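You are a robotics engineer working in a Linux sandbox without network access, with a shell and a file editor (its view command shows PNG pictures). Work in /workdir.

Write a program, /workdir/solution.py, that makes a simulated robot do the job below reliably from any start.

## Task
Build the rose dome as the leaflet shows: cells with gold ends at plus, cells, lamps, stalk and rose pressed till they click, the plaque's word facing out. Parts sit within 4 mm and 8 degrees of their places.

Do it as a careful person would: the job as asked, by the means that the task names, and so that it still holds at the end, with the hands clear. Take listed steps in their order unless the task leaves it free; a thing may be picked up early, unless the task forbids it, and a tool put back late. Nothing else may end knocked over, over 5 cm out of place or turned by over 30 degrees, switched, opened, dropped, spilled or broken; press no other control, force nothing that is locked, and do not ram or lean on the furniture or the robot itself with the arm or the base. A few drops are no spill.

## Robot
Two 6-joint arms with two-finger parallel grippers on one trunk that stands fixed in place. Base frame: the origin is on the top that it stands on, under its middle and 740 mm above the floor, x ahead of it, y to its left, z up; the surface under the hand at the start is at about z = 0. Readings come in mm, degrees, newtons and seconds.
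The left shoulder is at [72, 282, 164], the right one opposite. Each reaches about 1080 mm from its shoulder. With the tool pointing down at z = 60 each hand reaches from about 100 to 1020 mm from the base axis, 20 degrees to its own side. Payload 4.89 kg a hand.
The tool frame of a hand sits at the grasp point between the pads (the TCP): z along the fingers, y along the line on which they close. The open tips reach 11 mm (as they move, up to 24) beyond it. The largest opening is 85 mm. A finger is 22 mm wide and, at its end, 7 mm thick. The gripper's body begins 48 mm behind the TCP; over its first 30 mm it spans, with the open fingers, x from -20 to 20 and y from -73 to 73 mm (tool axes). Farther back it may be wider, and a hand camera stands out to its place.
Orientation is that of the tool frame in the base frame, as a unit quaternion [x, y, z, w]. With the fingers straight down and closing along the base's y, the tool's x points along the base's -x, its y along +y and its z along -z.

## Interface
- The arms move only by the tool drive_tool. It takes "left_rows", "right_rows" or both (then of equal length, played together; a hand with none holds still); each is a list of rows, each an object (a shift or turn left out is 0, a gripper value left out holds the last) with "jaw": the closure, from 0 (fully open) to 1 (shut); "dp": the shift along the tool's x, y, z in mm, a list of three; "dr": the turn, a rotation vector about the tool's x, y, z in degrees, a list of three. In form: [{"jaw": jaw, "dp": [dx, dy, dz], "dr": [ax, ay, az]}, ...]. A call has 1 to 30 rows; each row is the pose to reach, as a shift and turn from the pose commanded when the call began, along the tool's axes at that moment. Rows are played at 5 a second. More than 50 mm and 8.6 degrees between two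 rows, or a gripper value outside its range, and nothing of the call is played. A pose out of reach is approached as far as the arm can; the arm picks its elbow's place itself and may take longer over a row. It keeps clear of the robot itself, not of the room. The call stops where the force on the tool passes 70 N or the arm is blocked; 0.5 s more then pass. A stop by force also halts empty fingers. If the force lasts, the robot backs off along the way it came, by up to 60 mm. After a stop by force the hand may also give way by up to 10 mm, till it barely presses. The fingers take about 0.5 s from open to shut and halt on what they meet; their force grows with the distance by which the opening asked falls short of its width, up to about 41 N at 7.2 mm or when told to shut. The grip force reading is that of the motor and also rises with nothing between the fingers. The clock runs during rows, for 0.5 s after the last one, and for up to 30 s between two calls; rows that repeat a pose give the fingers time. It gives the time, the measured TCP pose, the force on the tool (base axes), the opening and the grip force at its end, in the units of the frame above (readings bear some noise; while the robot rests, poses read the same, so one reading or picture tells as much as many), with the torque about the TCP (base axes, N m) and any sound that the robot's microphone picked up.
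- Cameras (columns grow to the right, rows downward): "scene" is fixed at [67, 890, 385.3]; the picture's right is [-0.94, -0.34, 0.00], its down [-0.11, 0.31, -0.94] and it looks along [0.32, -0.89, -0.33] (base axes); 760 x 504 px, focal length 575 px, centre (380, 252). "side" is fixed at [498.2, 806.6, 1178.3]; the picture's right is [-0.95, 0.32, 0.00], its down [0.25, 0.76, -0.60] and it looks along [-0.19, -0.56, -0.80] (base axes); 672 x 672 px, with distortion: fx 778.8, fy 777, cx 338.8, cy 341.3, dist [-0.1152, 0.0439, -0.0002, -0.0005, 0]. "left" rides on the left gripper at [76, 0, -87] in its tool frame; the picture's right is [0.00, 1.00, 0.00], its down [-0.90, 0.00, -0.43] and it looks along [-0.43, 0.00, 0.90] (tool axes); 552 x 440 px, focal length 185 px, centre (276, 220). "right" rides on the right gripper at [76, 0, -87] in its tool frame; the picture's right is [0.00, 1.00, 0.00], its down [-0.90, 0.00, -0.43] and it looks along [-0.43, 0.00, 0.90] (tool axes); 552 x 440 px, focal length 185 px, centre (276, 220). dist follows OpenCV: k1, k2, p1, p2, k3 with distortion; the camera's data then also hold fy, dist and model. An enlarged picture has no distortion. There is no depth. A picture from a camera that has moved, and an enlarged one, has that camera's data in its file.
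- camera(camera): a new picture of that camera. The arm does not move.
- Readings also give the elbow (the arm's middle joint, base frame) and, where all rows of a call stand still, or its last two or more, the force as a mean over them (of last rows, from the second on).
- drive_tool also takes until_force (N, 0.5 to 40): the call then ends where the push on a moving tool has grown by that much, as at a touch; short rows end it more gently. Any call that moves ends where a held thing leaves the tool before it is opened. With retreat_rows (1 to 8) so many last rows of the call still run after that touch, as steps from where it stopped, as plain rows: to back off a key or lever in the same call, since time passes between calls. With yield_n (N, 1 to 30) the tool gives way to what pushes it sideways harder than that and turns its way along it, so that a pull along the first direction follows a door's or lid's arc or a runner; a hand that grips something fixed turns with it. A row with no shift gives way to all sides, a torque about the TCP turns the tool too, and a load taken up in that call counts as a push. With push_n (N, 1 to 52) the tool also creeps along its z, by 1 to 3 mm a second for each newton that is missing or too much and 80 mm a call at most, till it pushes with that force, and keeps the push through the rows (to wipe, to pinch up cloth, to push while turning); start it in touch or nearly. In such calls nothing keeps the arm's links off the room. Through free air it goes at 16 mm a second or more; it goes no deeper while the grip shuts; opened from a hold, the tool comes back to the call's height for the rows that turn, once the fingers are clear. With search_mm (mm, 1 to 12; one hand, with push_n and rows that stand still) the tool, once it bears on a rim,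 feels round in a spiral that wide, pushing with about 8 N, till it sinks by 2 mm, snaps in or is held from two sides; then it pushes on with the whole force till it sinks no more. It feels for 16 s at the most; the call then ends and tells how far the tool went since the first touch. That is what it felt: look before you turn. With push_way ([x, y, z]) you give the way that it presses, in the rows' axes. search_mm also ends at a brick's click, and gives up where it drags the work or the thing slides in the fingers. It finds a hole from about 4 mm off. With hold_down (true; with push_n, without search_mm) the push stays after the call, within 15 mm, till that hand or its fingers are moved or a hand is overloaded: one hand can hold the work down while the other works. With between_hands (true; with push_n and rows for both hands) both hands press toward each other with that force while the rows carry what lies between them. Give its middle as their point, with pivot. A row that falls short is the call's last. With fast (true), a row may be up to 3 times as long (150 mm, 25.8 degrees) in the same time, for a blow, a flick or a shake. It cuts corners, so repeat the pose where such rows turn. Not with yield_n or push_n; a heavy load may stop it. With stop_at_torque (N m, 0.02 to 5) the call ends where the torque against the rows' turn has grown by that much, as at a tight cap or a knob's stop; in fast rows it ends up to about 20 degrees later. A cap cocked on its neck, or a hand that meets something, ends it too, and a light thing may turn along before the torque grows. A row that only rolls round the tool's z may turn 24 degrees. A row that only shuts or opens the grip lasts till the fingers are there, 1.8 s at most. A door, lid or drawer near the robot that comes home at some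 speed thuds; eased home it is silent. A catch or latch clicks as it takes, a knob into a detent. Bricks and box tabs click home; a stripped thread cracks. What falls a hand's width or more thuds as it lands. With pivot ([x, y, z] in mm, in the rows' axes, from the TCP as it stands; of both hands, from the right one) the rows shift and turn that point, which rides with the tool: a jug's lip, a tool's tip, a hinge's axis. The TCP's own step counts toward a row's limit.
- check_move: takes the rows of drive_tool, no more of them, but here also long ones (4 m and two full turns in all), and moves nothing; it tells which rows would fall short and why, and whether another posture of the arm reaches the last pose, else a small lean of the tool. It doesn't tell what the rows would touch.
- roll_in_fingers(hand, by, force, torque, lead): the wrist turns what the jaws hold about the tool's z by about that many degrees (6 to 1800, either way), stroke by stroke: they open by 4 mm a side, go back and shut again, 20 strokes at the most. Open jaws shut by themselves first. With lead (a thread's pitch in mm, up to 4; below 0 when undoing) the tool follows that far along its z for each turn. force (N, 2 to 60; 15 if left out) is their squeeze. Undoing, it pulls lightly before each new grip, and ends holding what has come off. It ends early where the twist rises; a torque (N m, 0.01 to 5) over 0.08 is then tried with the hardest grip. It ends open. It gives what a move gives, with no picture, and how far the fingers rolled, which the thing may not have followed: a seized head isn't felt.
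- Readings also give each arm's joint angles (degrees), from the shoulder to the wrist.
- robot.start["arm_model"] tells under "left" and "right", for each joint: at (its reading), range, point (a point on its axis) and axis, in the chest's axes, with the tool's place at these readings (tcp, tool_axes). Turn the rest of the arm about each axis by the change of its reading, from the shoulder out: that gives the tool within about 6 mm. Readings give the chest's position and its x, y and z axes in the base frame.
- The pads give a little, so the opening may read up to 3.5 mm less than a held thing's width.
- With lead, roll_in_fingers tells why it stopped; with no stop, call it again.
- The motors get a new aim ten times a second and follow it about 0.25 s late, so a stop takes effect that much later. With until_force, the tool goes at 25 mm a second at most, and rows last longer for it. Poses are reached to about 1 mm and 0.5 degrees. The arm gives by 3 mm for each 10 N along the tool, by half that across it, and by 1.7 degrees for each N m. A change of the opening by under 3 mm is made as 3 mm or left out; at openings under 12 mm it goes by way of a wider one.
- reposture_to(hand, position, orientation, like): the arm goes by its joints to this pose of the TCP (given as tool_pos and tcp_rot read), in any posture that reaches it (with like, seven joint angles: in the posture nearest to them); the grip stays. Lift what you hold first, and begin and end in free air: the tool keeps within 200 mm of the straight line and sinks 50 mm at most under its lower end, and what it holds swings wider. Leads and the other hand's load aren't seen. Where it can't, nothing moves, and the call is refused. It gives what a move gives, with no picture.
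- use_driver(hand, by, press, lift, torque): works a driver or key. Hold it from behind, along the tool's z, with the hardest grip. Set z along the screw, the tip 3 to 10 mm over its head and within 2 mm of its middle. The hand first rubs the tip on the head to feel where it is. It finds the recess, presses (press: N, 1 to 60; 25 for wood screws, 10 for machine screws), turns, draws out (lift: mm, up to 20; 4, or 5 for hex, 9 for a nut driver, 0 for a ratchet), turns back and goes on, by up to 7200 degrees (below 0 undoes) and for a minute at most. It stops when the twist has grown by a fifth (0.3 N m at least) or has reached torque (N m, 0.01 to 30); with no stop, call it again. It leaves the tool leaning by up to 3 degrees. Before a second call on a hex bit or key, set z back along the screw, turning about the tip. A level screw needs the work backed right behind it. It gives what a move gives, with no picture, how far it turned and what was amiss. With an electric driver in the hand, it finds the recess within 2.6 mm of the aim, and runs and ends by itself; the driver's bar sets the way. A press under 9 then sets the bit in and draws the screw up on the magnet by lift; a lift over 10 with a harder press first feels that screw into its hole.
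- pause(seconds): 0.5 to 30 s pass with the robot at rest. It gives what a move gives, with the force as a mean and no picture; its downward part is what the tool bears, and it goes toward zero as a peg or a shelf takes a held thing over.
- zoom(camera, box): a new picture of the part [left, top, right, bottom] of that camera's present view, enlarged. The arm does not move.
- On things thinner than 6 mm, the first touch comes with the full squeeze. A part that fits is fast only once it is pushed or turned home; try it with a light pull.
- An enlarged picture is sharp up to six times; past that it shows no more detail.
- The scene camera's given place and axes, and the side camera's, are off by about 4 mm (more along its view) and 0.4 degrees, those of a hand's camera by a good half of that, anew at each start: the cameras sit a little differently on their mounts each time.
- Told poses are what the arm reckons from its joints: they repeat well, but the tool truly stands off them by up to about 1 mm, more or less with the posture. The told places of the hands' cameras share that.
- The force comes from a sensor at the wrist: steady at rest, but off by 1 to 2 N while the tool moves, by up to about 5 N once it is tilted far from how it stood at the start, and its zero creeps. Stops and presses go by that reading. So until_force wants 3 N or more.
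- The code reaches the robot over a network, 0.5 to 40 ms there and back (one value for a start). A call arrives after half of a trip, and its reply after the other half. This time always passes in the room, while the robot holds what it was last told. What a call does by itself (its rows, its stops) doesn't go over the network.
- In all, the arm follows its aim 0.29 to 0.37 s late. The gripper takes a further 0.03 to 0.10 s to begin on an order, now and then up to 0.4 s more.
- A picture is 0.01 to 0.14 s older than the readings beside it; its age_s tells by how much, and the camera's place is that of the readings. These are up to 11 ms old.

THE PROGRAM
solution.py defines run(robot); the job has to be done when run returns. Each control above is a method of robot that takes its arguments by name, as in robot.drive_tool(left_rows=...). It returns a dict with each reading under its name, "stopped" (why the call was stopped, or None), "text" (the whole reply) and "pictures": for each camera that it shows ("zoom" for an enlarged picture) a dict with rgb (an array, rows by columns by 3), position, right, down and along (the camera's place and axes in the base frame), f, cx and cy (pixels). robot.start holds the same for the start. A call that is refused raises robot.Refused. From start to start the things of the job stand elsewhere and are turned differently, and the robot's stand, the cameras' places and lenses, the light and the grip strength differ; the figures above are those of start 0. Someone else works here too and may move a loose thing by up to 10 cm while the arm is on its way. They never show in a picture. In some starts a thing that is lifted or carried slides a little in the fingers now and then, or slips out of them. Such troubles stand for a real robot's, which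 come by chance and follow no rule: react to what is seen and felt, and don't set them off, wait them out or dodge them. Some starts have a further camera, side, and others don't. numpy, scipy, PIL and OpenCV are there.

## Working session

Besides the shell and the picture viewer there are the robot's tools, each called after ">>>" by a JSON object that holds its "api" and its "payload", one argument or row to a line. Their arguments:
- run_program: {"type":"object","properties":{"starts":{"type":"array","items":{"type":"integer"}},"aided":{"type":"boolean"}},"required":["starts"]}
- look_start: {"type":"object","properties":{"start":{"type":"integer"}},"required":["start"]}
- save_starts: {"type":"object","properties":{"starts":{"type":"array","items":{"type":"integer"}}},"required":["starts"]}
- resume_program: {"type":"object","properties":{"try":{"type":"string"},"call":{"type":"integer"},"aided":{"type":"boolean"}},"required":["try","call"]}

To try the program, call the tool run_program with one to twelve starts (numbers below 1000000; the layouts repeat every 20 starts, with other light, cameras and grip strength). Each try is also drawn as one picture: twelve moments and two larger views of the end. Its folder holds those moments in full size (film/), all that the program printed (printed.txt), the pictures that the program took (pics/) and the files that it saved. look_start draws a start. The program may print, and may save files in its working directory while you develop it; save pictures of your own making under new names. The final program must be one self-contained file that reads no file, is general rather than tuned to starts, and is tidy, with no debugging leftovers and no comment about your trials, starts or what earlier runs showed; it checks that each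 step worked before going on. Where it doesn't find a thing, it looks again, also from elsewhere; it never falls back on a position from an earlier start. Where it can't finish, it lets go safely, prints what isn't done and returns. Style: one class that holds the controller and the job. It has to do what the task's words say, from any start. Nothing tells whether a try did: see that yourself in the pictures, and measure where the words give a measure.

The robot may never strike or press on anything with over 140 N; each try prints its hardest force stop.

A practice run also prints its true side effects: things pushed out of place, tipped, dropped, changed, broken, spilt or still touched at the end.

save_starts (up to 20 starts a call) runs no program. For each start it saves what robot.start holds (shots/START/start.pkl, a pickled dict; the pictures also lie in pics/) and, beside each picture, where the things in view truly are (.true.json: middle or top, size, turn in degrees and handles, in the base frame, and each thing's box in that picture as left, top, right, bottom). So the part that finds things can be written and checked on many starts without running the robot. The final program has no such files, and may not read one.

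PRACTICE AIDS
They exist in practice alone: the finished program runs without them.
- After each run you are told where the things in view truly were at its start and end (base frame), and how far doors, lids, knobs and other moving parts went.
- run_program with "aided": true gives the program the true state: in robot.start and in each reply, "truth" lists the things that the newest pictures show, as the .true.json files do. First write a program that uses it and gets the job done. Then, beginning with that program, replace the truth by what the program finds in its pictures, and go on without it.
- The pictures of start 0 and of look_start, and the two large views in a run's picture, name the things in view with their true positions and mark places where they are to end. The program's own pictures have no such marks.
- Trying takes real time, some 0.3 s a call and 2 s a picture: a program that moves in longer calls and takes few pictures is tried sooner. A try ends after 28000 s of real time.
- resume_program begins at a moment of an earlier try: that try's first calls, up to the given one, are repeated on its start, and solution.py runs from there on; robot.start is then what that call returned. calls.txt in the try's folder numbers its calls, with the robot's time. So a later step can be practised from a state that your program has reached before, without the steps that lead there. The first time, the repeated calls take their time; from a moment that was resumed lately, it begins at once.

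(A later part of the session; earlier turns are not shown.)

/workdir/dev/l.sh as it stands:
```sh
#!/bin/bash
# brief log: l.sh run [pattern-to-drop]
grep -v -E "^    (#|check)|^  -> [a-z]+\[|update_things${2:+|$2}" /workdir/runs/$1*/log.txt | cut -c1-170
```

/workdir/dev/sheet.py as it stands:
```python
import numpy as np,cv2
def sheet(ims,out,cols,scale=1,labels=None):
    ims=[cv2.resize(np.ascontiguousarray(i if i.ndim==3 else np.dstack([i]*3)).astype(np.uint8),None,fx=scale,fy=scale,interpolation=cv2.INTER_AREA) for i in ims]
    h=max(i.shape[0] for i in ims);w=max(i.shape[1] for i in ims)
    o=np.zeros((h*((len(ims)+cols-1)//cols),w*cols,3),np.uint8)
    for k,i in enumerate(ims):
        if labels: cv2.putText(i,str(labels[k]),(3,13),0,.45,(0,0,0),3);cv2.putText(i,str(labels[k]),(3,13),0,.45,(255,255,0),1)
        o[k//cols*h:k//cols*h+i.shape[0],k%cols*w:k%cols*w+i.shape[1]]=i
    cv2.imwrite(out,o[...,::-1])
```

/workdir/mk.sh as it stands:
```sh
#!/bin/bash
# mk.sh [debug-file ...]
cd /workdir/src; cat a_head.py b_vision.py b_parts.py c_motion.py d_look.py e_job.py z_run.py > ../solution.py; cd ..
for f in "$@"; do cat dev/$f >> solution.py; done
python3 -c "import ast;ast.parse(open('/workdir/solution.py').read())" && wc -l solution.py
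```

>>> {"api": "run_program", "payload": {
  "starts": [101,108]
}}

```text
start 101: the program ran to its end; ended at 867 s after 671 calls; force stops 0; side effects: none; picture: runs/047_start101/film.png
truly, at the start (base frame, mm): dome base middle [354.0, 51.0, 15.0], turned 114.0 degrees; moss deck middle [514.0, 370.0, 17.0], turned -87.0 degrees; rose leaf collar middle [343.0, -262.0, 17.0], turned -92.0 degrees; brass plaque middle [263.0, -265.0, 22.0], turned -92.0 degrees; clear dome middle [471.0, -268.0, 88.0], turned -132.0 degrees; battery cell middle [256.0, 410.0, 15.0], turned -96.0 degrees; battery cell middle [246.0, 320.0, 15.0], turned -96.0 degrees; lamp plug middle [356.0, 414.0, 15.0], turned -137.0 degrees; lamp plug middle [337.0, 262.0, 15.0], turned 119.0 degrees; rose stalk middle [346.0, -152.0, 48.0], turned -92.0 degrees; velvet rose head middle [126.0, -207.0, 27.0], turned -137.0 degrees; rose dome leaflet middle [640.0, 66.0, 133.0], turned -89.0 degrees; rose dome parts board middle [359.0, 353.0, 10.0], turned -96.0 degrees; rose dome trimmings board middle [369.0, -228.0, 11.0], turned -92.0 degrees
truly, at the end (base frame, mm): dome base middle [352.0, 50.0, 15.0], turned 114.0 degrees; moss deck middle [340.0, 44.0, 33.0], turned 114.0 degrees; rose leaf collar middle [340.0, 45.0, 63.0], turned -66.0 degrees; brass plaque middle [419.0, 80.0, 20.0], turned 114.0 degrees; clear dome middle [340.0, 45.0, 104.0], turned -93.0 degrees; battery cell middle [365.0, 56.0, 13.0], turned 114.0 degrees; battery cell middle [314.0, 33.0, 14.0], turned 114.0 degrees; lamp plug middle [325.0, 78.0, 36.0], turned 74.0 degrees; lamp plug middle [355.0, 12.0, 36.0], turned -131.0 degrees; rose stalk middle [340.0,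 45.0, 57.0], turned -84.0 degrees; velvet rose head middle [340.0, 45.0, 112.0], turned -128.0 degrees
Trying again: the lamp is no longer where it was
The rose dome is built.

start 108: the program ran to its end; ended at 729 s after 560 calls; force stops 0; side effects: none; picture: runs/047_start108/film.png
truly, at the start (base frame, mm): dome base middle [371.0, 34.0, 15.0], turned -151.0 degrees; moss deck middle [400.0, 458.0, 17.0], turned -98.0 degrees; rose leaf collar middle [285.0, -358.0, 17.0], turned 36.0 degrees; brass plaque middle [250.0, -288.0, 22.0], turned -84.0 degrees; clear dome middle [426.0, -187.0, 88.0], turned 79.0 degrees; battery cell middle [252.0, 410.0, 15.0], turned -98.0 degrees; battery cell middle [239.0, 321.0, 15.0], turned -98.0 degrees; lamp plug middle [341.0, 254.0, 15.0], turned 84.0 degrees; lamp plug middle [324.0, 196.0, 7.0], turned -170.0 degrees; rose stalk middle [318.0, -165.0, 48.0], turned -84.0 degrees; velvet rose head middle [201.0, -204.0, 35.0], turned -177.0 degrees; rose dome leaflet middle [635.0, 55.0, 133.0], turned -90.0 degrees; rose dome trimmings board middle [350.0, -237.0, 11.0], turned -84.0 degrees; rose dome parts board middle [353.0, 349.0, 10.0], turned -98.0 degrees
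truly, at the end (base frame, mm): dome base middle [373.0, 31.0, 15.0], turned -151.0 degrees; moss deck middle [380.0, 19.0, 33.0], turned -151.0 degrees; rose leaf collar middle [379.0, 19.0, 63.0], turned 31.0 degrees; brass plaque middle [337.0, 95.0, 20.0], turned -151.0 degrees; clear dome middle [380.0, 20.0, 104.0], turned 108.0 degrees; battery cell middle [366.0, 44.0, 13.0], turned -151.0 degrees; battery cell middle [393.0, -5.0, 14.0], turned -151.0 degrees; lamp plug middle [348.0, 2.0, 36.0], turned 44.0 degrees; lamp plug middle [411.0, 37.0, 35.0], turned 147.0 degrees; rose stalk middle [379.0, 19.0, 57.0], turned -69.0 degrees; velvet rose head middle [379.0, 19.0, 111.0], turned -163.0 degrees
The rose dome is built.
```

View /workdir/runs/047_start101/film.png

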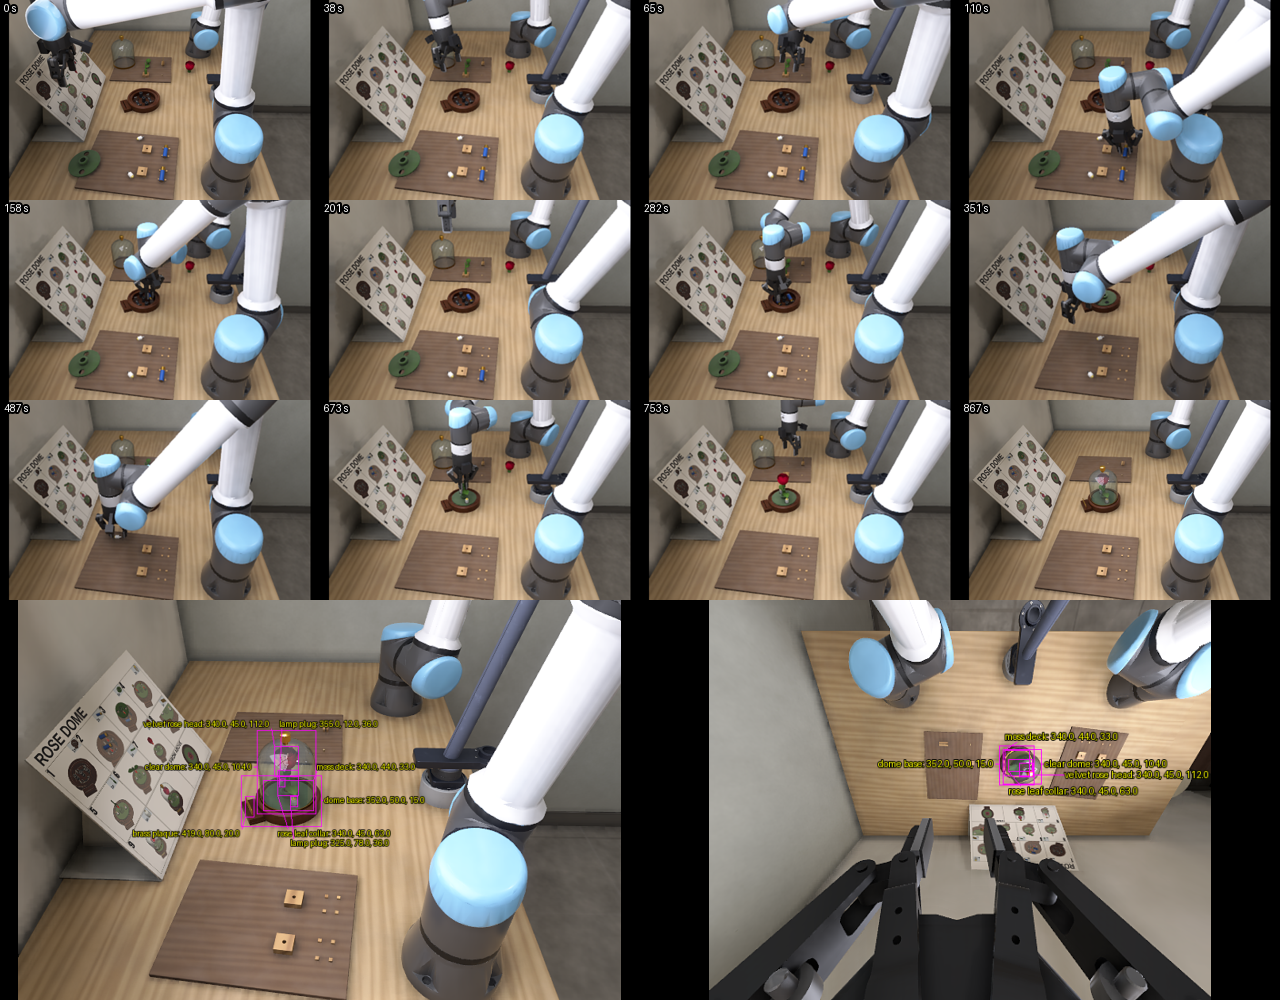

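```bash
cd /workdir; ls runs/047_start101 runs/047_start101/film; ls runs/047_start101/pics | wc -l; du -sh runs; df -h /workdir | tail -1; cp -r src src_bak5
```

```text
runs/047_start101:
calls.txt
film
film.png
pics
printed.txt
solution.py

runs/047_start101/film:
00_0s.png
01_38s.png
02_65s.png
03_110s.png
04_158s.png
05_201s.png
06_282s.png
07_351s.png
08_487s.png
09_673s.png
10_753s.png
11_867s.png
340
6.2G	runs
/dev/vda        252G  7.7G   74G  10% /
```

```bash
cd /workdir; ./mk.sh x_debug.py; cd /tmp/w_start1 && python3 -c "exec(open('/workdir/solution.py').read())"
```

```text
1631 solution.py
```

>>> {"api": "run_program", "payload": {
  "starts": [109,110,116,117,118,119],
  "aided": true
}}

```text
start 109: the program ran to its end; ended at 738 s after 563 calls; force stops 0; side effects: none; picture: runs/048_start109/film.png
truly, at the start (base frame, mm): dome base middle [321.0, 94.0, 15.0], turned 178.0 degrees; moss deck middle [365.0, 374.0, 17.0], turned -173.0 degrees; rose leaf collar middle [437.0, -81.0, 17.0], turned -17.0 degrees; brass plaque middle [259.0, -220.0, 22.0], turned -90.0 degrees; clear dome middle [477.0, -195.0, 88.0], turned -12.0 degrees; battery cell middle [212.0, 407.0, 15.0], turned -81.0 degrees; battery cell middle [226.0, 318.0, 15.0], turned -81.0 degrees; lamp plug middle [483.0, 338.0, 15.0], turned 163.0 degrees; lamp plug middle [352.0, 266.0, 15.0], turned 48.0 degrees; rose stalk middle [339.0, -105.0, 48.0], turned -90.0 degrees; velvet rose head middle [95.0, -63.0, 27.0], turned 130.0 degrees; rose dome leaflet middle [635.0, 105.0, 133.0], turned -90.0 degrees; rose dome trimmings board middle [364.0, -180.0, 11.0], turned -90.0 degrees; rose dome parts board middle [327.0, 379.0, 10.0],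 turned -81.0 degrees
truly, at the end (base frame, mm): dome base middle [321.0, 90.0, 15.0], turned 178.0 degrees; moss deck middle [321.0, 77.0, 33.0], turned 178.0 degrees; rose leaf collar middle [321.0, 77.0, 63.0], turned -2.0 degrees; brass plaque middle [323.0, 162.0, 20.0], turned 178.0 degrees; clear dome middle [321.0, 77.0, 104.0], turned 15.0 degrees; battery cell middle [322.0, 105.0, 14.0], turned 178.0 degrees; battery cell middle [320.0, 49.0, 14.0], turned 178.0 degrees; lamp plug middle [285.0, 78.0, 35.0], turned 84.0 degrees; lamp plug middle [357.0, 76.0, 35.0], turned 74.0 degrees; rose stalk middle [321.0, 77.0, 57.0], turned -78.0 degrees; velvet rose head middle [321.0, 77.0, 112.0], turned 113.0 degrees
The rose dome is built.

start 110: the program ran to its end; ended at 777 s after 563 calls; force stops 0; side effects: none; picture: runs/048_start110/film.png
truly, at the start (base frame, mm): dome base middle [267.0, 10.0, 15.0], turned -80.0 degrees; moss deck middle [388.0, 341.0, 17.0], turned -166.0 degrees; rose leaf collar middle [285.0, -397.0, 17.0], turned -177.0 degrees; brass plaque middle [230.0, -305.0, 22.0], turned -102.0 degrees; clear dome middle [429.0, -292.0, 88.0], turned 5.0 degrees; battery cell middle [211.0, 339.0, 15.0], turned -91.0 degrees; battery cell middle [209.0, 250.0, 15.0], turned -91.0 degrees; lamp plug middle [392.0, 257.0, 15.0], turned 72.0 degrees; lamp plug middle [329.0, 248.0, 15.0], turned -71.0 degrees; rose stalk middle [332.0, -209.0, 48.0], turned -102.0 degrees; velvet rose head middle [122.0, -194.0, 27.0], turned 147.0 degrees; rose dome leaflet middle [630.0, 34.0, 133.0], turned -89.0 degrees; rose dome trimmings board middle [341.0, -287.0, 11.0], turned -102.0 degrees; rose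 dome parts board middle [319.0, 293.0, 10.0], turned -91.0 degrees
truly, at the end (base frame, mm): dome base middle [268.0, 10.0, 15.0], turned -80.0 degrees; moss deck middle [282.0, 12.0, 33.0], turned 100.0 degrees; rose leaf collar middle [282.0, 12.0, 63.0], turned -79.0 degrees; brass plaque middle [196.0, -3.0, 20.0], turned -80.0 degrees; clear dome middle [282.0, 12.0, 104.0], turned 44.0 degrees; battery cell middle [254.0, 8.0, 14.0], turned -80.0 degrees; battery cell middle [309.0, 17.0, 14.0], turned -81.0 degrees; lamp plug middle [288.0, -23.0, 35.0], turned 18.0 degrees; lamp plug middle [276.0, 48.0, 35.0], turned -169.0 degrees; rose stalk middle [282.0, 13.0, 57.0], turned -81.0 degrees; velvet rose head middle [282.0, 13.0, 111.0], turned 142.0 degrees
The rose dome is built.

start 116: the program ran to its end; ended at 760 s after 573 calls; force stops 0; side effects: none; picture: runs/048_start116/film.png
truly, at the start (base frame, mm): dome base middle [390.0, -59.0, 15.0], turned 71.0 degrees; moss deck middle [446.0, 266.0, 17.0], turned -154.0 degrees; rose leaf collar middle [439.0, -235.0, 17.0], turned -145.0 degrees; brass plaque middle [255.0, -379.0, 22.0], turned -91.0 degrees; clear dome middle [441.0, -378.0, 88.0], turned 164.0 degrees; battery cell middle [255.0, 279.0, 15.0], turned -91.0 degrees; battery cell middle [253.0, 189.0, 15.0], turned -91.0 degrees; lamp plug middle [329.0, 320.0, 15.0], turned 81.0 degrees; lamp plug middle [295.0, 334.0, 15.0], turned -8.0 degrees; rose stalk middle [338.0, -266.0, 48.0], turned -91.0 degrees; velvet rose head middle [248.0, -237.0, 35.0], turned -26.0 degrees; rose dome trimmings board middle [361.0, -341.0, 11.0], turned -91.0 degrees; rose dome leaflet middle [636.0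, -72.0, 133.0], turned -90.0 degrees; rose dome parts board middle [363.0, 232.0, 10.0], turned -91.0 degrees
truly, at the end (base frame, mm): dome base middle [388.0, -59.0, 15.0], turned 71.0 degrees; moss deck middle [375.0, -54.0, 33.0], turned 71.0 degrees; rose leaf collar middle [375.0, -53.0, 63.0], turned -109.0 degrees; brass plaque middle [456.0, -81.0, 20.0], turned 71.0 degrees; clear dome middle [376.0, -55.0, 104.0], turned -155.0 degrees; battery cell middle [402.0, -63.0, 14.0], turned 72.0 degrees; battery cell middle [349.0, -45.0, 14.0], turned 71.0 degrees; lamp plug middle [363.0, -88.0, 35.0], turned 88.0 degrees; lamp plug middle [387.0, -20.0, 35.0], turned 55.0 degrees; rose stalk middle [375.0, -54.0, 57.0], turned -51.0 degrees; velvet rose head middle [375.0, -54.0, 112.0], turned -15.0 degrees
The rose dome is built.

start 117: the program ran to its end; ended at 961 s after 745 calls; force stops 0; side effects: none; picture: runs/048_start117/film.png
truly, at the start (base frame, mm): dome base middle [320.0, 58.0, 15.0], turned 37.0 degrees; moss deck middle [388.0, 254.0, 17.0], turned 95.0 degrees; rose leaf collar middle [317.0, -357.0, 15.0], turned 105.0 degrees; brass plaque middle [255.0, -270.0, 22.0], turned -90.0 degrees; clear dome middle [457.0, -247.0, 88.0], turned 85.0 degrees; battery cell middle [248.0, 412.0, 15.0], turned -97.0 degrees; battery cell middle [237.0, 323.0, 15.0], turned -97.0 degrees; lamp plug middle [390.0, 361.0, 15.0], turned -122.0 degrees; lamp plug middle [281.0, 405.0, 15.0], turned -129.0 degrees; rose stalk middle [335.0, -155.0, 48.0], turned -90.0 degrees; velvet rose head middle [166.0, -188.0, 27.0], turned 20.0 degrees; rose dome leaflet middle [637.0, 19.0, 133.0], turned -90.0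 degrees; rose dome trimmings board middle [360.0, -230.0, 11.0], turned -90.0 degrees; rose dome parts board middle [350.0, 354.0, 10.0], turned -97.0 degrees
truly, at the end (base frame, mm): dome base middle [318.0, 59.0, 15.0], turned 38.0 degrees; moss deck middle [311.0, 69.0, 33.0], turned -142.0 degrees; rose leaf collar middle [310.0, 70.0, 63.0], turned -143.0 degrees; brass plaque middle [363.0, 1.0, 20.0], turned 38.0 degrees; clear dome middle [312.0, 70.0, 104.0], turned 135.0 degrees; battery cell middle [327.0, 48.0, 14.0], turned 37.0 degrees; battery cell middle [293.0, 92.0, 14.0], turned 37.0 degrees; lamp plug middle [282.0, 48.0, 35.0], turned 166.0 degrees; lamp plug middle [339.0, 92.0, 35.0], turned -13.0 degrees; rose stalk middle [310.0, 71.0, 57.0], turned -68.0 degrees; velvet rose head middle [310.0, 71.0, 111.0], turned 42.0 degrees
Trying again: the fingers did not close on the lamp
Trying again: the collar has not stayed in its place
The rose dome is built.

start 118: the program ran to its end; ended at 742 s after 555 calls; force stops 0; side effects: none; picture: runs/048_start118/film.png
truly, at the start (base frame, mm): dome base middle [324.0, 11.0, 15.0], turned -98.0 degrees; moss deck middle [334.0, 218.0, 17.0], turned 23.0 degrees; rose leaf collar middle [321.0, -344.0, 17.0], turned 30.0 degrees; brass plaque middle [245.0, -273.0, 22.0], turned -88.0 degrees; clear dome middle [425.0, -186.0, 88.0], turned 164.0 degrees; battery cell middle [239.0, 382.0, 15.0], turned -109.0 degrees; battery cell middle [210.0, 297.0, 15.0], turned -109.0 degrees; lamp plug middle [409.0, 400.0, 15.0], turned 32.0 degrees; lamp plug middle [336.0, 401.0, 15.0], turned 22.0 degrees; rose stalk middle [320.0, -155.0, 48.0], turned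 -88.0 degrees; velvet rose head middle [175.0, -179.0, 27.0], turned 42.0 degrees; rose dome leaflet middle [639.0, 36.0, 133.0], turned -90.0 degrees; rose dome parts board middle [327.0, 305.0, 10.0], turned -109.0 degrees; rose dome trimmings board middle [348.0, -229.0, 11.0], turned -88.0 degrees
truly, at the end (base frame, mm): dome base middle [323.0, 11.0, 15.0], turned -98.0 degrees; moss deck middle [337.0, 9.0, 33.0], turned -97.0 degrees; rose leaf collar middle [336.0, 9.0, 63.0], turned 83.0 degrees; brass plaque middle [250.0, 21.0, 20.0], turned -98.0 degrees; clear dome middle [336.0, 10.0, 104.0], turned -173.0 degrees; battery cell middle [308.0, 13.0, 13.0], turned -98.0 degrees; battery cell middle [364.0, 6.0, 13.0], turned -98.0 degrees; lamp plug middle [331.0, -26.0, 35.0], turned 100.0 degrees; lamp plug middle [341.0, 45.0, 35.0], turned 53.0 degrees; rose stalk middle [337.0, 9.0, 57.0], turned -65.0 degrees; velvet rose head middle [337.0, 9.0, 112.0], turned 50.0 degrees
The rose dome is built.

start 119: the program ran to its end; ended at 1096 s after 784 calls; force stops 0; side effects: none; picture: runs/048_start119/film.png
truly, at the start (base frame, mm): dome base middle [208.0, 3.0, 15.0], turned -126.0 degrees; moss deck middle [413.0, 333.0, 17.0], turned 92.0 degrees; rose leaf collar middle [271.0, -340.0, 17.0], turned 63.0 degrees; brass plaque middle [211.0, -366.0, 22.0], turned -87.0 degrees; clear dome middle [399.0, -399.0, 88.0], turned -88.0 degrees; battery cell middle [187.0, 299.0, 15.0], turned -87.0 degrees; battery cell middle [192.0, 209.0, 15.0], turned -87.0 degrees; lamp plug middle [353.0, 178.0, 15.0], turned -40.0 degrees; lamp plug middle [234.0, 250.0, 15.0], turned -12.0 degrees; rose stalk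 middle [286.0, -247.0, 48.0], turned -87.0 degrees; velvet rose head middle [176.0, -221.0, 35.0], turned 67.0 degrees; rose dome leaflet middle [585.0, -45.0, 133.0], turned -90.0 degrees; rose dome parts board middle [298.0, 260.0, 10.0], turned -87.0 degrees; rose dome trimmings board middle [314.0, -321.0, 11.0], turned -87.0 degrees
truly, at the end (base frame, mm): dome base middle [209.0, 2.0, 15.0], turned -125.0 degrees; moss deck middle [220.0, -6.0, 33.0], turned -125.0 degrees; rose leaf collar middle [220.0, -6.0, 63.0], turned 55.0 degrees; brass plaque middle [149.0, 45.0, 20.0], turned -125.0 degrees; clear dome middle [220.0, -5.0, 104.0], turned -19.0 degrees; battery cell middle [197.0, 10.0, 13.0], turned -125.0 degrees; battery cell middle [243.0, -22.0, 14.0], turned -126.0 degrees; lamp plug middle [240.0, 24.0, 35.0], turned -8.0 degrees; lamp plug middle [199.0, -35.0, 35.0], turned 96.0 degrees; rose stalk middle [220.0, -6.0, 57.0], turned -47.0 degrees; velvet rose head middle [220.0, -6.0, 111.0], turned 92.0 degrees
Trying again: the plaque does not go into its place
The rose dome is built.
```

```bash
cd /workdir; dev/l.sh 048_start117 | grep -n -B14 -A8 "!!" | cut -c1-190 | head -90
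```

```text
71-#236 t308 r264 direct_grasp left lamp  6
72-#236 t308 r264 direct_grasp right lamp  6
73-#239 t308 r269 pick left lamp lamp
74-  #242 pick lamp sup 0.94 moved [-0.2 -0.1  0. ] [0.3 0.  0. ] [389.9 361.5  14.8] err [-0.1  0.5 -0.2] tilt 89.9/90
75-#246 t326 r280 set_down left 
76-  -> price 3.6 open 26 tilt 44 az -0
77-#253 t336 r292 let_go left 
78-#256 t342 r297 fetch lamp
79-  #272 examine lamp sup 0.85 moved [-3.6 -0.2 -3.9] [-1.1  0.4  0.5] [418.1 264.2  14.6] err [ 0.1  0.2 -0.4] tilt 89.5/90
80-  #272 examine lamp sup 0.87 moved [ 0.1 -0.   0. ] [-0.2 -0.3  0.2] [418.1 264.2  14.6] err [ 0.1  0.2 -0.4] tilt 89.6/90
81-#272 t361 r313 direct_grasp left lamp  
82-  -> price 3.6 open 26 tilt 44 az 1
83-#274 t361 r315 pick left lamp lamp
84-  #277 pick lamp sup 0.89 moved [-0.2 -0.  -0.4] [ 0.5 -0.  -0. ] [417.7 264.   14.8] err [-0.3 -0.  -0.2] tilt 89.6/90
85:  !! pick the fingers did not close on the lamp
86:  !! fetch the fingers did not close on the lamp
87-#280 t374 r323 recover lamp
88-#282 t377 r326 fetch lamp
89-  #297 examine lamp sup 0.85 moved [-3.3  2.2  0.3] [-1.1 -0.7  0.1] [481.7 324.3  14.8] err [-0.3  0.3 -0.2] tilt 91.4/90
90-  #297 examine lamp sup 0.87 moved [-0. -0. -0.] [-0.  -0.  -0.1] [481.7 324.3  14.8] err [-0.3  0.3 -0.2] tilt 90.7/90
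91-#297 t393 r340 direct_grasp left lamp  
92-  -> price 2.6 open 26 tilt 61 az 121
93-#299 t393 r342 pick left lamp lamp
94-  #303 pick lamp sup 0.89 moved [-0.3 -0.2 -0.6] [-0.1 -0.  -0. ] [482.1 324.   15.1] err [ 0.1 -0.   0.1] tilt 90.7/90
--
162-  #495 refit_base base sup 0.89 moved [0.3 0.2 0. ] [ 0.  -0.  -0.1] [317.7  59.   15. ] err [-0.3  0.   0. ] tilt 0.0/0 dyaw -0.3
163-  #498 refit_base base sup 0.91 moved [-0.2  0.1  0. ] [ 0. -0. -0.] [317.5  59.   15. ] err [-0.5 -0.   0. ] tilt 0.0/0 dyaw -0.4
164-  #499 check_grip collar sup 0.44 moved [0.3 0.2 0.3] [0.1 2.8 0.1] [308.7  69.4 117.7] err [-1.3 -0.6  0.7] tilt 2.7/1 dyaw 7.7
165-  taps collar 1 [0.2 0.4 1. ] True
166-  went_in collar touch 0.97 end [0.1 0.3 1. ] F 0.0  True
167-#504 t671 r629 leave right
168-#504 t671 r629 let_go right 24
169-#507 t676 r634 secure collar
170-  #508 refit_base base sup 0.88 moved [ 0.2  0.2 -0.3] [ 0. -0.  0.] [317.6  59.2  14.7] err [-0.4  0.2 -0.3] tilt 0.0/0 dyaw -0.3
171-  #509 in_place collar sup 0.31 moved [ 0.5 -0.1  0. ] [-2.1  1.8 -0. ] [309.8  70.6  62.8] err [-1.2 -0.4 -0.2] tilt 2.8/1 dyaw 8.6
172-  #519 refit_base base sup 0.81 moved [-0.1 -0.3 -0.1] [-0. -0. -0.] [317.7  58.9  14.9] err [-0.3 -0.1 -0.1] tilt 0.0/0 dyaw -0.3
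173-  #520 in_place collar sup 0.34 moved [0.6 0.1 0. ] [-1.5  1.9 -0.3] [310.   70.4  62.9] err [-1.  -0.6 -0.1] tilt 2.5/1 dyaw 8.3
174-  #530 refit_base base sup 0.8 moved [-0.1  0.2 -0.2] [ 0.  0. -0.] [317.5  59.   14.8] err [-0.5  0.  -0.2] tilt 0.0/0 dyaw -0.4
175-  #531 in_place collar sup 0.34 moved [0.9 0.1 0. ] [-1.3  1.  -0.1] [309.9  70.6  62.8] err [-1.1 -0.4 -0.2] tilt 1.6/1 dyaw 8.5
176:  !! secure the collar has not stayed in its place
177-#531 t694 r652 recover collar
178-#533 t698 r654 fetch collar
179-#549 t712 r666 search_base collar
180-  #560 search_base collar sup 0.74 moved [ 1.6  0.7 -2.7] [-0.2  0.9 -8.2] [310.2  71.3  63.1] err [-0.8  0.3  0.1] tilt 0.9/1 dyaw 0.4
181-  #569 examine collar sup 0.73 moved [ 0.1  0.  -0.1] [ 0.1 -0.  -0.1] [310.3  71.4  63. ] err [-0.7  0.4 -0. ] tilt 0.8/1 dyaw 0.3
182-  #569 examine collar sup 0.2 moved [-0.  -0.2 -0.2] [-0.5 -0.2  0.2] [325.2  80.8  64.2] err [14.2  9.8  1.2] tilt 65.6/1 dyaw 3.6
183-#569 t738 r685 direct_grasp left collar  
184-  -> price 0.7 open 25 tilt 1 az 29
```

```bash
cd /workdir; dev/l.sh 048_start119 | awk '/fetch plaque/{f=1} f' | cut -c1-190 | head -70
```

```text
#496 t674 r634 fetch plaque
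  #508 examine plaque sup 0.91 moved [ 3.7 -0.8  2.6] [-0.1 -5.2 -0.3] [ 210.9 -364.6   24.2] err [-0.1  1.4  2.2] tilt 3.5/0 dyaw 179.1
  #508 examine plaque sup 0.9 moved [ 0.2 -0.  -0. ] [-0.  -0.4 -0. ] [ 210.9 -364.5   24.2] err [-0.1  1.5  2.2] tilt 3.8/0 dyaw 179.0
  #511 read_word plaque sup 0.93 moved [-1.3 -1.  -1. ] [ 0.   1.5 -1.1] [ 211.9 -365.4   23.1] err [0.9 0.6 1.1] tilt 2.1/0 dyaw 178.0
#511 t691 r647 direct_grasp right plaque  
  -> price 4.7 open 14 tilt 33 az 93
#513 t691 r648 pick right plaque plaque
  #517 pick plaque sup 0.76 moved [-0.  -0.3  0.1] [-0.  -0.   0.2] [ 210.6 -364.6   24.3] err [-0.4  1.4  2.3] tilt 3.5/0 dyaw -0.7
#521 t709 r661 insert right 
  #526 refit_base base sup 0.95 moved [ 0.  -0.8  0. ] [ 0.  0. -0.] [209.9   1.6  15. ] err [-0.1  0.6  0. ] tilt 0.0/0 dyaw 0.5
  #529 refit_base base sup 0.91 moved [-0.1 -0.1 -0.1] [ 0.   0.  -0.1] [209.9   1.7  14.9] err [-0.1  0.7 -0.1] tilt 0.0/0 dyaw 0.5
  #530 check_grip plaque sup 0.83 moved [0.4 0.  0.3] [0. 0. 0.] [151.7  42.3  50.3] err [0.7 0.3 2.3] tilt 2.4/4 dyaw -0.8
  taps plaque 14 [-0.9 -1.8  7. ] False
  #562 refit_base base sup 0.91 moved [-0.2 -0.1 -0.1] [-0.   0.   0.2] [209.9   1.9  14.9] err [-0.1  0.9 -0.1] tilt 0.0/0 dyaw -0.3
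  #563 check_grip plaque sup 0.93 moved [-0.2 -0.  -0.3] [ 0.   0.4 -0.1] [150.7  41.7  41.7] err [1.7 1.7 0.7] tilt 2.4/10 dyaw -0.7
  taps plaque 14 [-1.2  1.5  5.7] False
  #595 refit_base base sup 0.89 moved [ 0.3 -0.6 -0.2] [-0.   0.   0.1] [209.3   1.9  14.8] err [ 0.3 -0.1 -0.2] tilt 0.0/0 dyaw -0.2
  #596 check_grip plaque sup 0.86 moved [ 0.3 -0.2 -0.1] [-0.   0.3 -0.1] [149.6  44.2  40.2] err [1.6 2.2 1.2] tilt 2.6/13 dyaw -0.6
  taps plaque 14 [-2.1  1.6  7.5] False
  #628 refit_base base sup 0.89 moved [-0.  -0.7 -0.1] [-0.   0.   0.2] [208.6   2.4  14.9] err [-0.4  0.4 -0.1] tilt 0.0/0 dyaw 0.0
  !! insert the plaque does not go into its place
  !! fetch the plaque does not go into its place
#628 t882 r963 recover plaque
#629 t884 r966 set_down right 
  -> price 5.0 open 14 tilt 33 az -87
  -> price 4.7 open 14 tilt 33 az 93
  #641 check_grip plaque sup 0.87 moved [ 0.1  0.1 -0.2] [0.  0.4 0. ] [ 209.9 -365.3   54.3] err [-0.1  2.7  2.3] tilt 3.0/11 dyaw -0.1
  taps plaque 14 [0.9 1.6 3.9] False
#671 t944 r1046 let_go right 
#676 t953 r1053 fetch plaque
#682 t958 r1058 search_base plaque
  #691 search_base plaque sup 0.0 moved [0. 0. 0.] [0. 0. 0.] [149.7  43.6  22.8] err [-62.3 411.6   0.8] tilt 2.5/4 dyaw -37.0
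  #697 examine plaque sup 0.89 moved [ 3.6 -0.5  1.5] [ 1.1 -3.1 -0.3] [ 211.9 -367.2   23.3] err [-0.1  0.8  1.3] tilt 4.3/4 dyaw -179.8
  #697 examine plaque sup 0.91 moved [-0.1 -0.   0. ] [-0.   0.3  0. ] [ 211.9 -367.2   23.3] err [-0.1  0.8  1.3] tilt 4.3/4 dyaw -179.8
#697 t979 r1073 fetch plaque
  #709 examine plaque sup 0.9 moved [ 3.6 -1.3  1.5] [ 0.6 -3.1 -0.3] [ 212.  -367.1   23.2] err [-0.   0.9  1.2] tilt 4.1/4 dyaw -179.8
  #709 examine plaque sup 0.89 moved [0. 0. 0.] [ 0.   0.1 -0. ] [ 212.  -367.    23.2] err [-0.   1.   1.2] tilt 4.3/4 dyaw -179.8
  #712 read_word plaque sup 0.93 moved [-0.9 -0.2 -0.7] [ 0.4  0.8 -0.8] [ 212.2 -367.7   22.4] err [0.2 0.3 0.4] tilt 4.2/4 dyaw 179.5
#712 t996 r1086 direct_grasp right plaque  
  -> price 4.3 open 14 tilt 27 az 94
#714 t996 r1087 pick right plaque plaque
  #718 pick plaque sup 0.79 moved [ 0.  -0.1  0. ] [ 0. -0.  0.] [ 211.9 -367.1   23.2] err [-0.1  0.9  1.2] tilt 4.1/4 dyaw 0.2
#722 t1015 r1099 insert right 
  #727 refit_base base sup 0.94 moved [-0.1  0.3 -0. ] [-0.   0.   0.1] [208.9   2.3  15. ] err [-0.1  0.3 -0. ] tilt 0.0/0 dyaw 0.1
  #730 refit_base base sup 0.88 moved [-0.2 -0.  -0.2] [-0.   0.   0.1] [209.    2.5  14.8] err [ 0.   0.5 -0.2] tilt 0.0/0 dyaw 0.2
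  #731 check_grip plaque sup 0.96 moved [0.4 0.1 0.8] [-0.   1.4  0. ] [149.4  43.2  49.6] err [0.4 0.2 0.6] tilt 2.7/3 dyaw -0.2
  taps plaque 1 [0.3 0.1 1. ] True
  went_in plaque touch 1.06 end [0.2 0.1 1.1] F -1.3  True
#735 t1032 r1120 leave right
#736 t1033 r1122 let_go right 14
#739 t1038 r1128 secure plaque
  #740 refit_base base sup 0.95 moved [ 0.2 -0.  -0.2] [ 0.   0.  -0.2] [208.9   2.3  14.8] err [-0.1  0.3 -0.2] tilt 0.0/0 dyaw -0.0
  #741 in_place plaque sup 0.93 moved [-0.6 -0.1  0. ] [ 5.3  0.2 -0.1] [149.2  44.9  19.9] err [ 0.2 -0.1 -0.1] tilt 2.8/3 dyaw -0.2
#741 t1038 r1129 fetch dome
  #756 examine dome sup 0.71 moved [ 1.1 -0.8  1.1] [-0.2  0.1  6.1] [ 399.4 -399.5   87.8] err [ 0.4 -0.5 -0.2] tilt 0.1/0
  #756 examine dome sup 0.7 moved [ 0. -0. -0.] [-0.  -0.   3.7] [ 399.4 -399.5   87.8] err [ 0.4 -0.5 -0.2] tilt 0.1/0
#756 t1055 r1141 direct_grasp right dome  
  -> price 0.0 open 33.5 tilt 0 az -15
#758 t1055 r1141 pick right dome dome
  #761 pick dome sup 0.55 moved [-0.1  0.   0.2] [-0.   0.2  0. ] [ 399.4 -399.5   88.1] err [ 0.4 -0.5  0.1] tilt 0.1/0
#765 t1068 r1150 insert right 
  #769 refit_base base sup 0.86 moved [0.  0.6 0.1] [ 0.   0.  -0.1] [209.4   2.   15.1] err [0.4 0.  0.1] tilt 0.0/0 dyaw -0.1
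  #772 refit_base base sup 0.85 moved [-0.2  0.2  0.1] [0.  0.  0.1] [209.6   2.1  15.1] err [0.6 0.1 0.1] tilt 0.0/0 dyaw -0.0
  #773 check_grip dome sup 0.75 moved [-0.4  0.2 -0.6] [0.1 0.4 0. ] [219.8  -6.3 234.2] err [ 0.8 -0.3  0.2] tilt 0.6/0
  taps dome 1 [-0.   0.2  0.6] True
  went_in dome touch 0.64 end [-0.8 -0.3  0.6] F -0.9  True
#777 t1086 r1170 leave right
#777 t1086 r1170 let_go right 
#780 t1091 r1175 secure dome
  #781 refit_base base sup 0.67 moved [ 0.  -0.2  0.1] [ 0.  0. -0.] [209.4   2.2  15.1] err [0.4 0.2 0.1] tilt 0.0/0 dyaw -0.0
```

```bash
cd /workdir; awk '/fetch plaque/{f=1} f' runs/048_start119/log.txt | sed -n 1,75p | cut -c1-150 | grep -v check:; cat dev/js.py; python3 dev/js.py 1 0.8 'runs/048_start119/v0508*' 'runs/048_start119/v0530*' 'runs/048_start119/v0563*'
```

```text
#496 t674 r634 fetch plaque
#502 t679 r638 update_things right 
  -> dome[ 400 -400  158]0.60 plaque[ 210 -367   27]0.89
  #508 examine plaque sup 0.91 moved [ 3.7 -0.8  2.6] [-0.1 -5.2 -0.3] [ 210.9 -364.6   24.2] err [-0.1  1.4  2.2] tilt 3.5/0 dyaw 179.1
  #508 examine plaque sup 0.9 moved [ 0.2 -0.  -0. ] [-0.  -0.4 -0. ] [ 210.9 -364.5   24.2] err [-0.1  1.5  2.2] tilt 3.8/0 dyaw 179.0
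  #511 read_word plaque sup 0.93 moved [-1.3 -1.  -1. ] [ 0.   1.5 -1.1] [ 211.9 -365.4   23.1] err [0.9 0.6 1.1] tilt 2.1/0 dyaw 178.0
#511 t691 r647 direct_grasp right plaque  
  -> price 4.7 open 14 tilt 33 az 93
#513 t691 r648 pick right plaque plaque
    #515 r [ 216.  -336.9  100.1] F [-0.3 -0.6 -1.1] w 14.1 0.0  
    #516 r [ 210.6 -328.3   94.3] F [-0.4  0.  -0.6] w 14.1 0.0  
  #517 pick plaque sup 0.76 moved [-0.  -0.3  0.1] [-0.  -0.   0.2] [ 210.6 -364.6   24.3] err [-0.4  1.4  2.3] tilt 3.5/0 dyaw -0.7
    #518 r [ 210.7 -342.7   71.2] F [-0.6  0.3 -0.4] w 14.1 0.1  
    #519 r [ 210.  -351.8   56.8] F [-0.6  0.6 -1. ] w 14.1 0.0  
    #520 r [ 210.1 -351.8   56.8] F [ 0.   0.9 -0.8] w 1.9 34.5  
    #521 r [ 210.3 -351.8   96.7] F [-0.7 -0.2 -1. ] w 1.9 34.4  
#521 t709 r661 insert right 
    #524 r [162.1  54.8 173.4] F [-0.8  0.2 -1.7] w 1.9 34.8  
    #525 r [162.5  54.6 151.6] F [-0.8  0.1 -1.9] w 1.9 34.7  
  #526 refit_base base sup 0.95 moved [ 0.  -0.8  0. ] [ 0.  0. -0.] [209.9   1.6  15. ] err [-0.1  0.6  0. ] tilt 0.0/0 dyaw 0.5
    #528 r [161.7  53.9  81.9] F [ 0.1  0.1 -2.1] w 1.9 34.5  
  #529 refit_base base sup 0.91 moved [-0.1 -0.1 -0.1] [ 0.   0.  -0.1] [209.9   1.7  14.9] err [-0.1  0.7 -0.1] tilt 0.0/0 dyaw 0.5
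  #530 check_grip plaque sup 0.83 moved [0.4 0.  0.3] [0. 0. 0.] [151.7  42.3  50.3] err [0.7 0.3 2.3] tilt 2.4/4 dyaw -0.8
    #531 r [161.8  55.   81.5] F [-0.6  0.1 -1.9] w 1.9 34.4  
    #532 r [161.9  54.7  67.1] F [-0.4 -0.7 -2.7] w 1.9 34.0  
    #533 r [160.6  55.3  65.2] F [-1.4 -0.1 -1.4] w 1.9 34.5  
    #534 r [160.7  55.3  65.2] F [-1.4  0.1 -1.8] w 1.9 34.4  TOUCH
    #535 r [162.5  55.   65.1] F [-1.1  0.1 -2. ] w 1.9 34.3  
    #536 r [162.4  55.5  55.2] F [-1.2  0.1 -1.2] w 1.9 35.2  TOUCH
    #537 r [161.3  54.   64.7] F [-0.2 -0.2 -2.1] w 1.9 34.5  
    #538 r [161.8  54.7  61.7] F [-0.6  0.3 -2.2] w 1.9 34.5  TOUCH
    #539 r [161.5  55.6  64.8] F [-0.7  0.1 -2.4] w 1.9 34.9  
    #540 r [161.7  55.9  60.1] F [ 0.5  2.3 -1.4] w 1.9 34.4  TOUCH
    #541 r [160.5  53.3  64.7] F [-0.6  0.5 -2.6] w 1.9 34.7  
    #542 r [160.8  54.3  60. ] F [-1.3  0.4 -2. ] w 1.9 34.3  TOUCH
    #543 r [161.6  53.3  65.1] F [-1.3  1.  -1.9] w 1.9 34.5  
    #544 r [161.9  53.6  59.4] F [-1.   0.2 -2.1] w 1.9 34.4  TOUCH
    #545 r [160.5  55.5  66.1] F [-1.6 -2.1  1.9] w 1.9 34.4  
    #546 r [160.4  55.5  66.1] F [-1.  -0.1 -2.8] w 1.9 34.1  TOUCH
    #547 r [160.6  56.6  66. ] F [-1.2 -1.8  0.9] w 1.9 34.1  
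    #548 r [160.6  56.7  66. ] F [-0.5 -0.5 -3. ] w 1.9 34.1  TOUCH
    #549 r [163.6  54.1  66.3] F [-1.4 -0.1  2.1] w 1.9 34.6  
    #550 r [163.8  54.1  66.3] F [-0.4  0.5 -1.9] w 1.9 34.5  TOUCH
    #551 r [162.2  54.4  64.2] F [-0.5  0.2 -1.5] w 1.9 34.4  
    #552 r [162.5  55.   58.7] F [-0.5  0.  -1.7] w 1.9 34.6  TOUCH
    #553 r [159.   54.1  66.4] F [-1.  -0.9  3.7] w 1.9 34.3  
    #554 r [158.9  54.2  66.4] F [-0.9  0.3 -1.5] w 1.9 34.4  TOUCH
    #555 r [162.4  56.5  65. ] F [-0.3  0.1 -1.7] w 1.9 34.5  
    #556 r [162.7  57.1  56.4] F [ 0.2 -0.1 -1.8] w 1.9 33.9  TOUCH
    #557 r [159.4  54.2  66.2] F [-0.4 -0.9  2.6] w 1.9 34.6  
    #558 r [159.5  54.3  66.2] F [-0.5 -0.3 -1.4] w 1.9 34.0  TOUCH
    #559 r [160.5  52.7  65.1] F [-0.7  0.3 -2.1] w 1.9 34.9  
    #560 r [160.5  53.3  58.6] F [-0.2  0.2 -1.6] w 1.9 34.6  TOUCH
  taps plaque 14 [-0.9 -1.8  7. ] False
    #561 r [160.5  53.   73.2] F [-0.3  0.2 -2.8] w 1.9 34.5  
  #562 refit_base base sup 0.91 moved [-0.2 -0.1 -0.1] [-0.   0.   0.2] [209.9   1.9  14.9] err [-0.1  0.9 -0.1] tilt 0.0/0 dyaw -0.3
  #563 check_grip plaque sup 0.93 moved [-0.2 -0.  -0.3] [ 0.   0.4 -0.1] [150.7  41.7  41.7] err [1.7 1.7 0.7] tilt 2.4/10 dyaw -0.7
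    #564 r [160.5  53.7  73.3] F [-0.3 -0.1 -2.2] w 1.9 33.9  
    #565 r [160.5  53.8  67.5] F [-0.4  0.  -2.2] w 1.9 33.9  
    #566 r [161.7  54.6  65.4] F [-0.1 -0.6 -1.4] w 1.9 34.2  
    #567 r [162.   55.5  56.9] F [-0.7 -0.1 -1. ] w 1.9 33.7  TOUCH
    #568 r [160.1  53.9  65. ] F [-0.5 -0.7 -1.6] w 1.9 34.9  
    #569 r [160.3  54.2  57.1] F [-0.6 -0.1 -1.3] w 1.9 34.2  TOUCH
    #570 r [161.4  53.9  64.1] F [-0.1 -0.3 -2.3] w 1.9 34.4  
    #571 r [161.5  53.9  56.8] F [-0.3  0.6 -1. ] w 1.9 34.2  TOUCH
    #572 r [161.5  55.6  64.2] F [-0.2 -0.5 -2. ] w 1.9 34.7  
    #573 r [161.3  55.5  56.8] F [-0.8  0.2 -1.4] w 1.9 34.4  TOUCH
    #574 r [159.4  56.   66. ] F [ 1.7 -1.3  1.6] w 1.9 34.4  
    #575 r [159.3  54.9  57. ] F [ 0.2  0.  -1.4] w 1.9 34.5  TOUCH
    #576 r [160.8  57.1  64.8] F [ 0.  -1.3 -1.7] w 1.9 34.5  
    #577 r [160.9  56.8  56.8] F [-0.2  0.5 -1. ] w 1.9 34.1  TOUCH
    #578 r [162.4  54.   65.3] F [-1.6  1.8 -1.2] w 1.9 34.4  
    #579 r [161.9  54.3  56.8] F [-1.3  0.4 -0.7] w 1.9 34.6  TOUCH
    #580 r [163.2  55.1  65.1] F [-2.   1.4 -2.1] w 1.9 34.1  
    #581 r [162.8  55.3  57. ] F [-1.8  1.1 -1.1] w 1.9 34.6  TOUCH
import sys,glob,cv2,os
sys.path.insert(0,'/workdir/dev')
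from sheet import sheet
# js.py cols scale patterns...
cols,scale=int(sys.argv[1]),float(sys.argv[2])
fs=sorted(f for p in sys.argv[3:] for f in glob.glob(p))
ims=[];labs=[]
for f in fs:
    im=cv2.imread(f)[...,::-1]
    n=max(1,round(im.shape[1]/552))
    w=im.shape[1]//n
    for k in range(n): ims.append(im[:,k*w:(k+1)*w]);labs.append((os.path.dirname(f).split('start')[-1]+' ' if '/' in f else '')+os.path.basename(f)[1:-4])
sheet(ims,'/tmp/a.png',cols,scale,labs)
```

View /tmp/a.png

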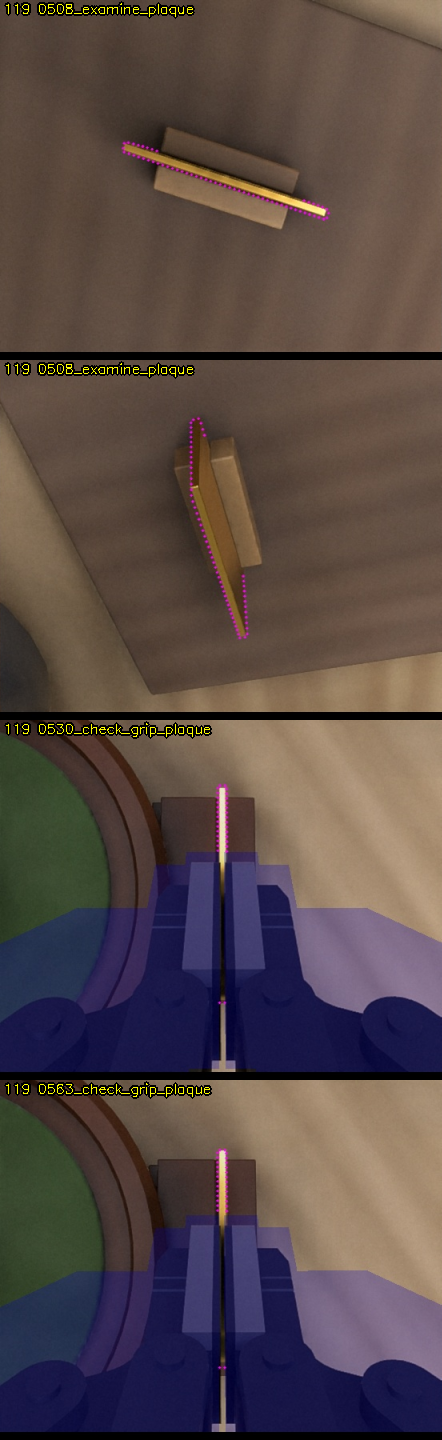

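```bash
cd /workdir; awk '/fetch collar/{f=1} f' runs/048_start117/log.txt | sed -n 1,22p | cut -c1-170 | grep -v check:; sed -n '/^#274/,/^#282/p' runs/048_start117/log.txt | cut -c1-170; ls runs/048_start117 | grep -E "v04[5-9].*collar"; python3 dev/js.py 3 0.7 'runs/048_start117/v04[5-9]*collar*' 'runs/048_start117/v0277*'
```

```text
#463 t615 r576 fetch collar
#469 t620 r580 update_things right 
  -> dome[ 456 -247  159]0.60 rose[ 165 -185   36]0.87 collar[ 316 -358   12]0.95 plaque[ 254 -271   27]0.90
  #478 examine collar sup 0.92 moved [ 1.9 -0.   2.2] [-0.4 -1.2  0.2] [ 316.1 -357.1   14.9] err [-0.9 -0.1 -0.1] tilt 18.7/18 dyaw -0.2
  #478 examine collar sup 0.91 moved [0. 0. 0.] [0. 0. 0.] [ 316.1 -357.1   14.9] err [-0.9 -0.1 -0.1] tilt 18.6/18 dyaw -0.2
#478 t632 r590 direct_grasp right collar  
  -> price 1.0 open 25 tilt 19 az -75
#483 t632 r592 pick right collar collar
    #485 r [ 316.3 -377.7   78.1] F [ 0.4  1.  -1. ] w 25.2 0.0  
  #486 pick collar sup 0.94 moved [ 0.5 -0.8 -0.3] [-0.  -0.  -0.1] [ 316.7 -356.3   14.8] err [-0.3  0.7 -0.2] tilt 18.7/18 dyaw -0.3
    #487 r [ 316.8 -369.1   51.8] F [ 0.2  0.9 -0.9] w 25.2 0.0  
    #488 r [ 316.3 -363.4   34.9] F [ 0.2  1.1 -0.6] w 25.2 0.0  
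    #489 r [ 316.3 -363.4   35. ] F [ 0.3  0.9 -0.2] w 12.9 38.2  
    #490 r [ 316.5 -363.3   74.5] F [ 0.2  1.1 -1.3] w 12.9 38.0  
#490 t648 r603 insert right 
    #493 r [307.2  69.8 208. ] F [-0.8 -0.6 -0.2] w 12.9 37.5  
    #494 r [307.2  69.7 208.3] F [-0.5 -0.5 -0.5] w 12.9 38.0  
  #495 refit_base base sup 0.89 moved [0.3 0.2 0. ] [ 0.  -0.  -0.1] [317.7  59.   15. ] err [-0.3  0.   0. ] tilt 0.0/0 dyaw -0.3
    #497 r [309.1  69.4 139.4] F [-0.4 -0.2 -0.2] w 12.9 37.4  
#274 t361 r315 pick left lamp lamp
    #276 l [469.5 264.4  66.7] F [-0.9 -0.4 -0.1] w 26.0 0.0  
  #277 pick lamp sup 0.89 moved [-0.2 -0.  -0.4] [ 0.5 -0.  -0. ] [417.7 264.   14.8] err [-0.3 -0.  -0.2] tilt 89.6/90
    #278 l [450.2 264.4  47.2] F [-0.3 -0.3  0.2] w 26.0 0.0  
    #279 l [437.7 263.8  33.9] F [-0.7 -0.1  0. ] w 26.0 0.1  
    #280 l [437.7 263.7  33.9] F [-0.5 -0.3 -0.2] w 0.0 28.5  
  !! pick the fingers did not close on the lamp
  !! fetch the fingers did not close on the lamp
#280 t374 r323 recover lamp
#282 t377 r326 fetch lamp
v0478_examine_collar.jpg
v0486_pick_collar.jpg
v0499_check_grip_collar.jpg
```

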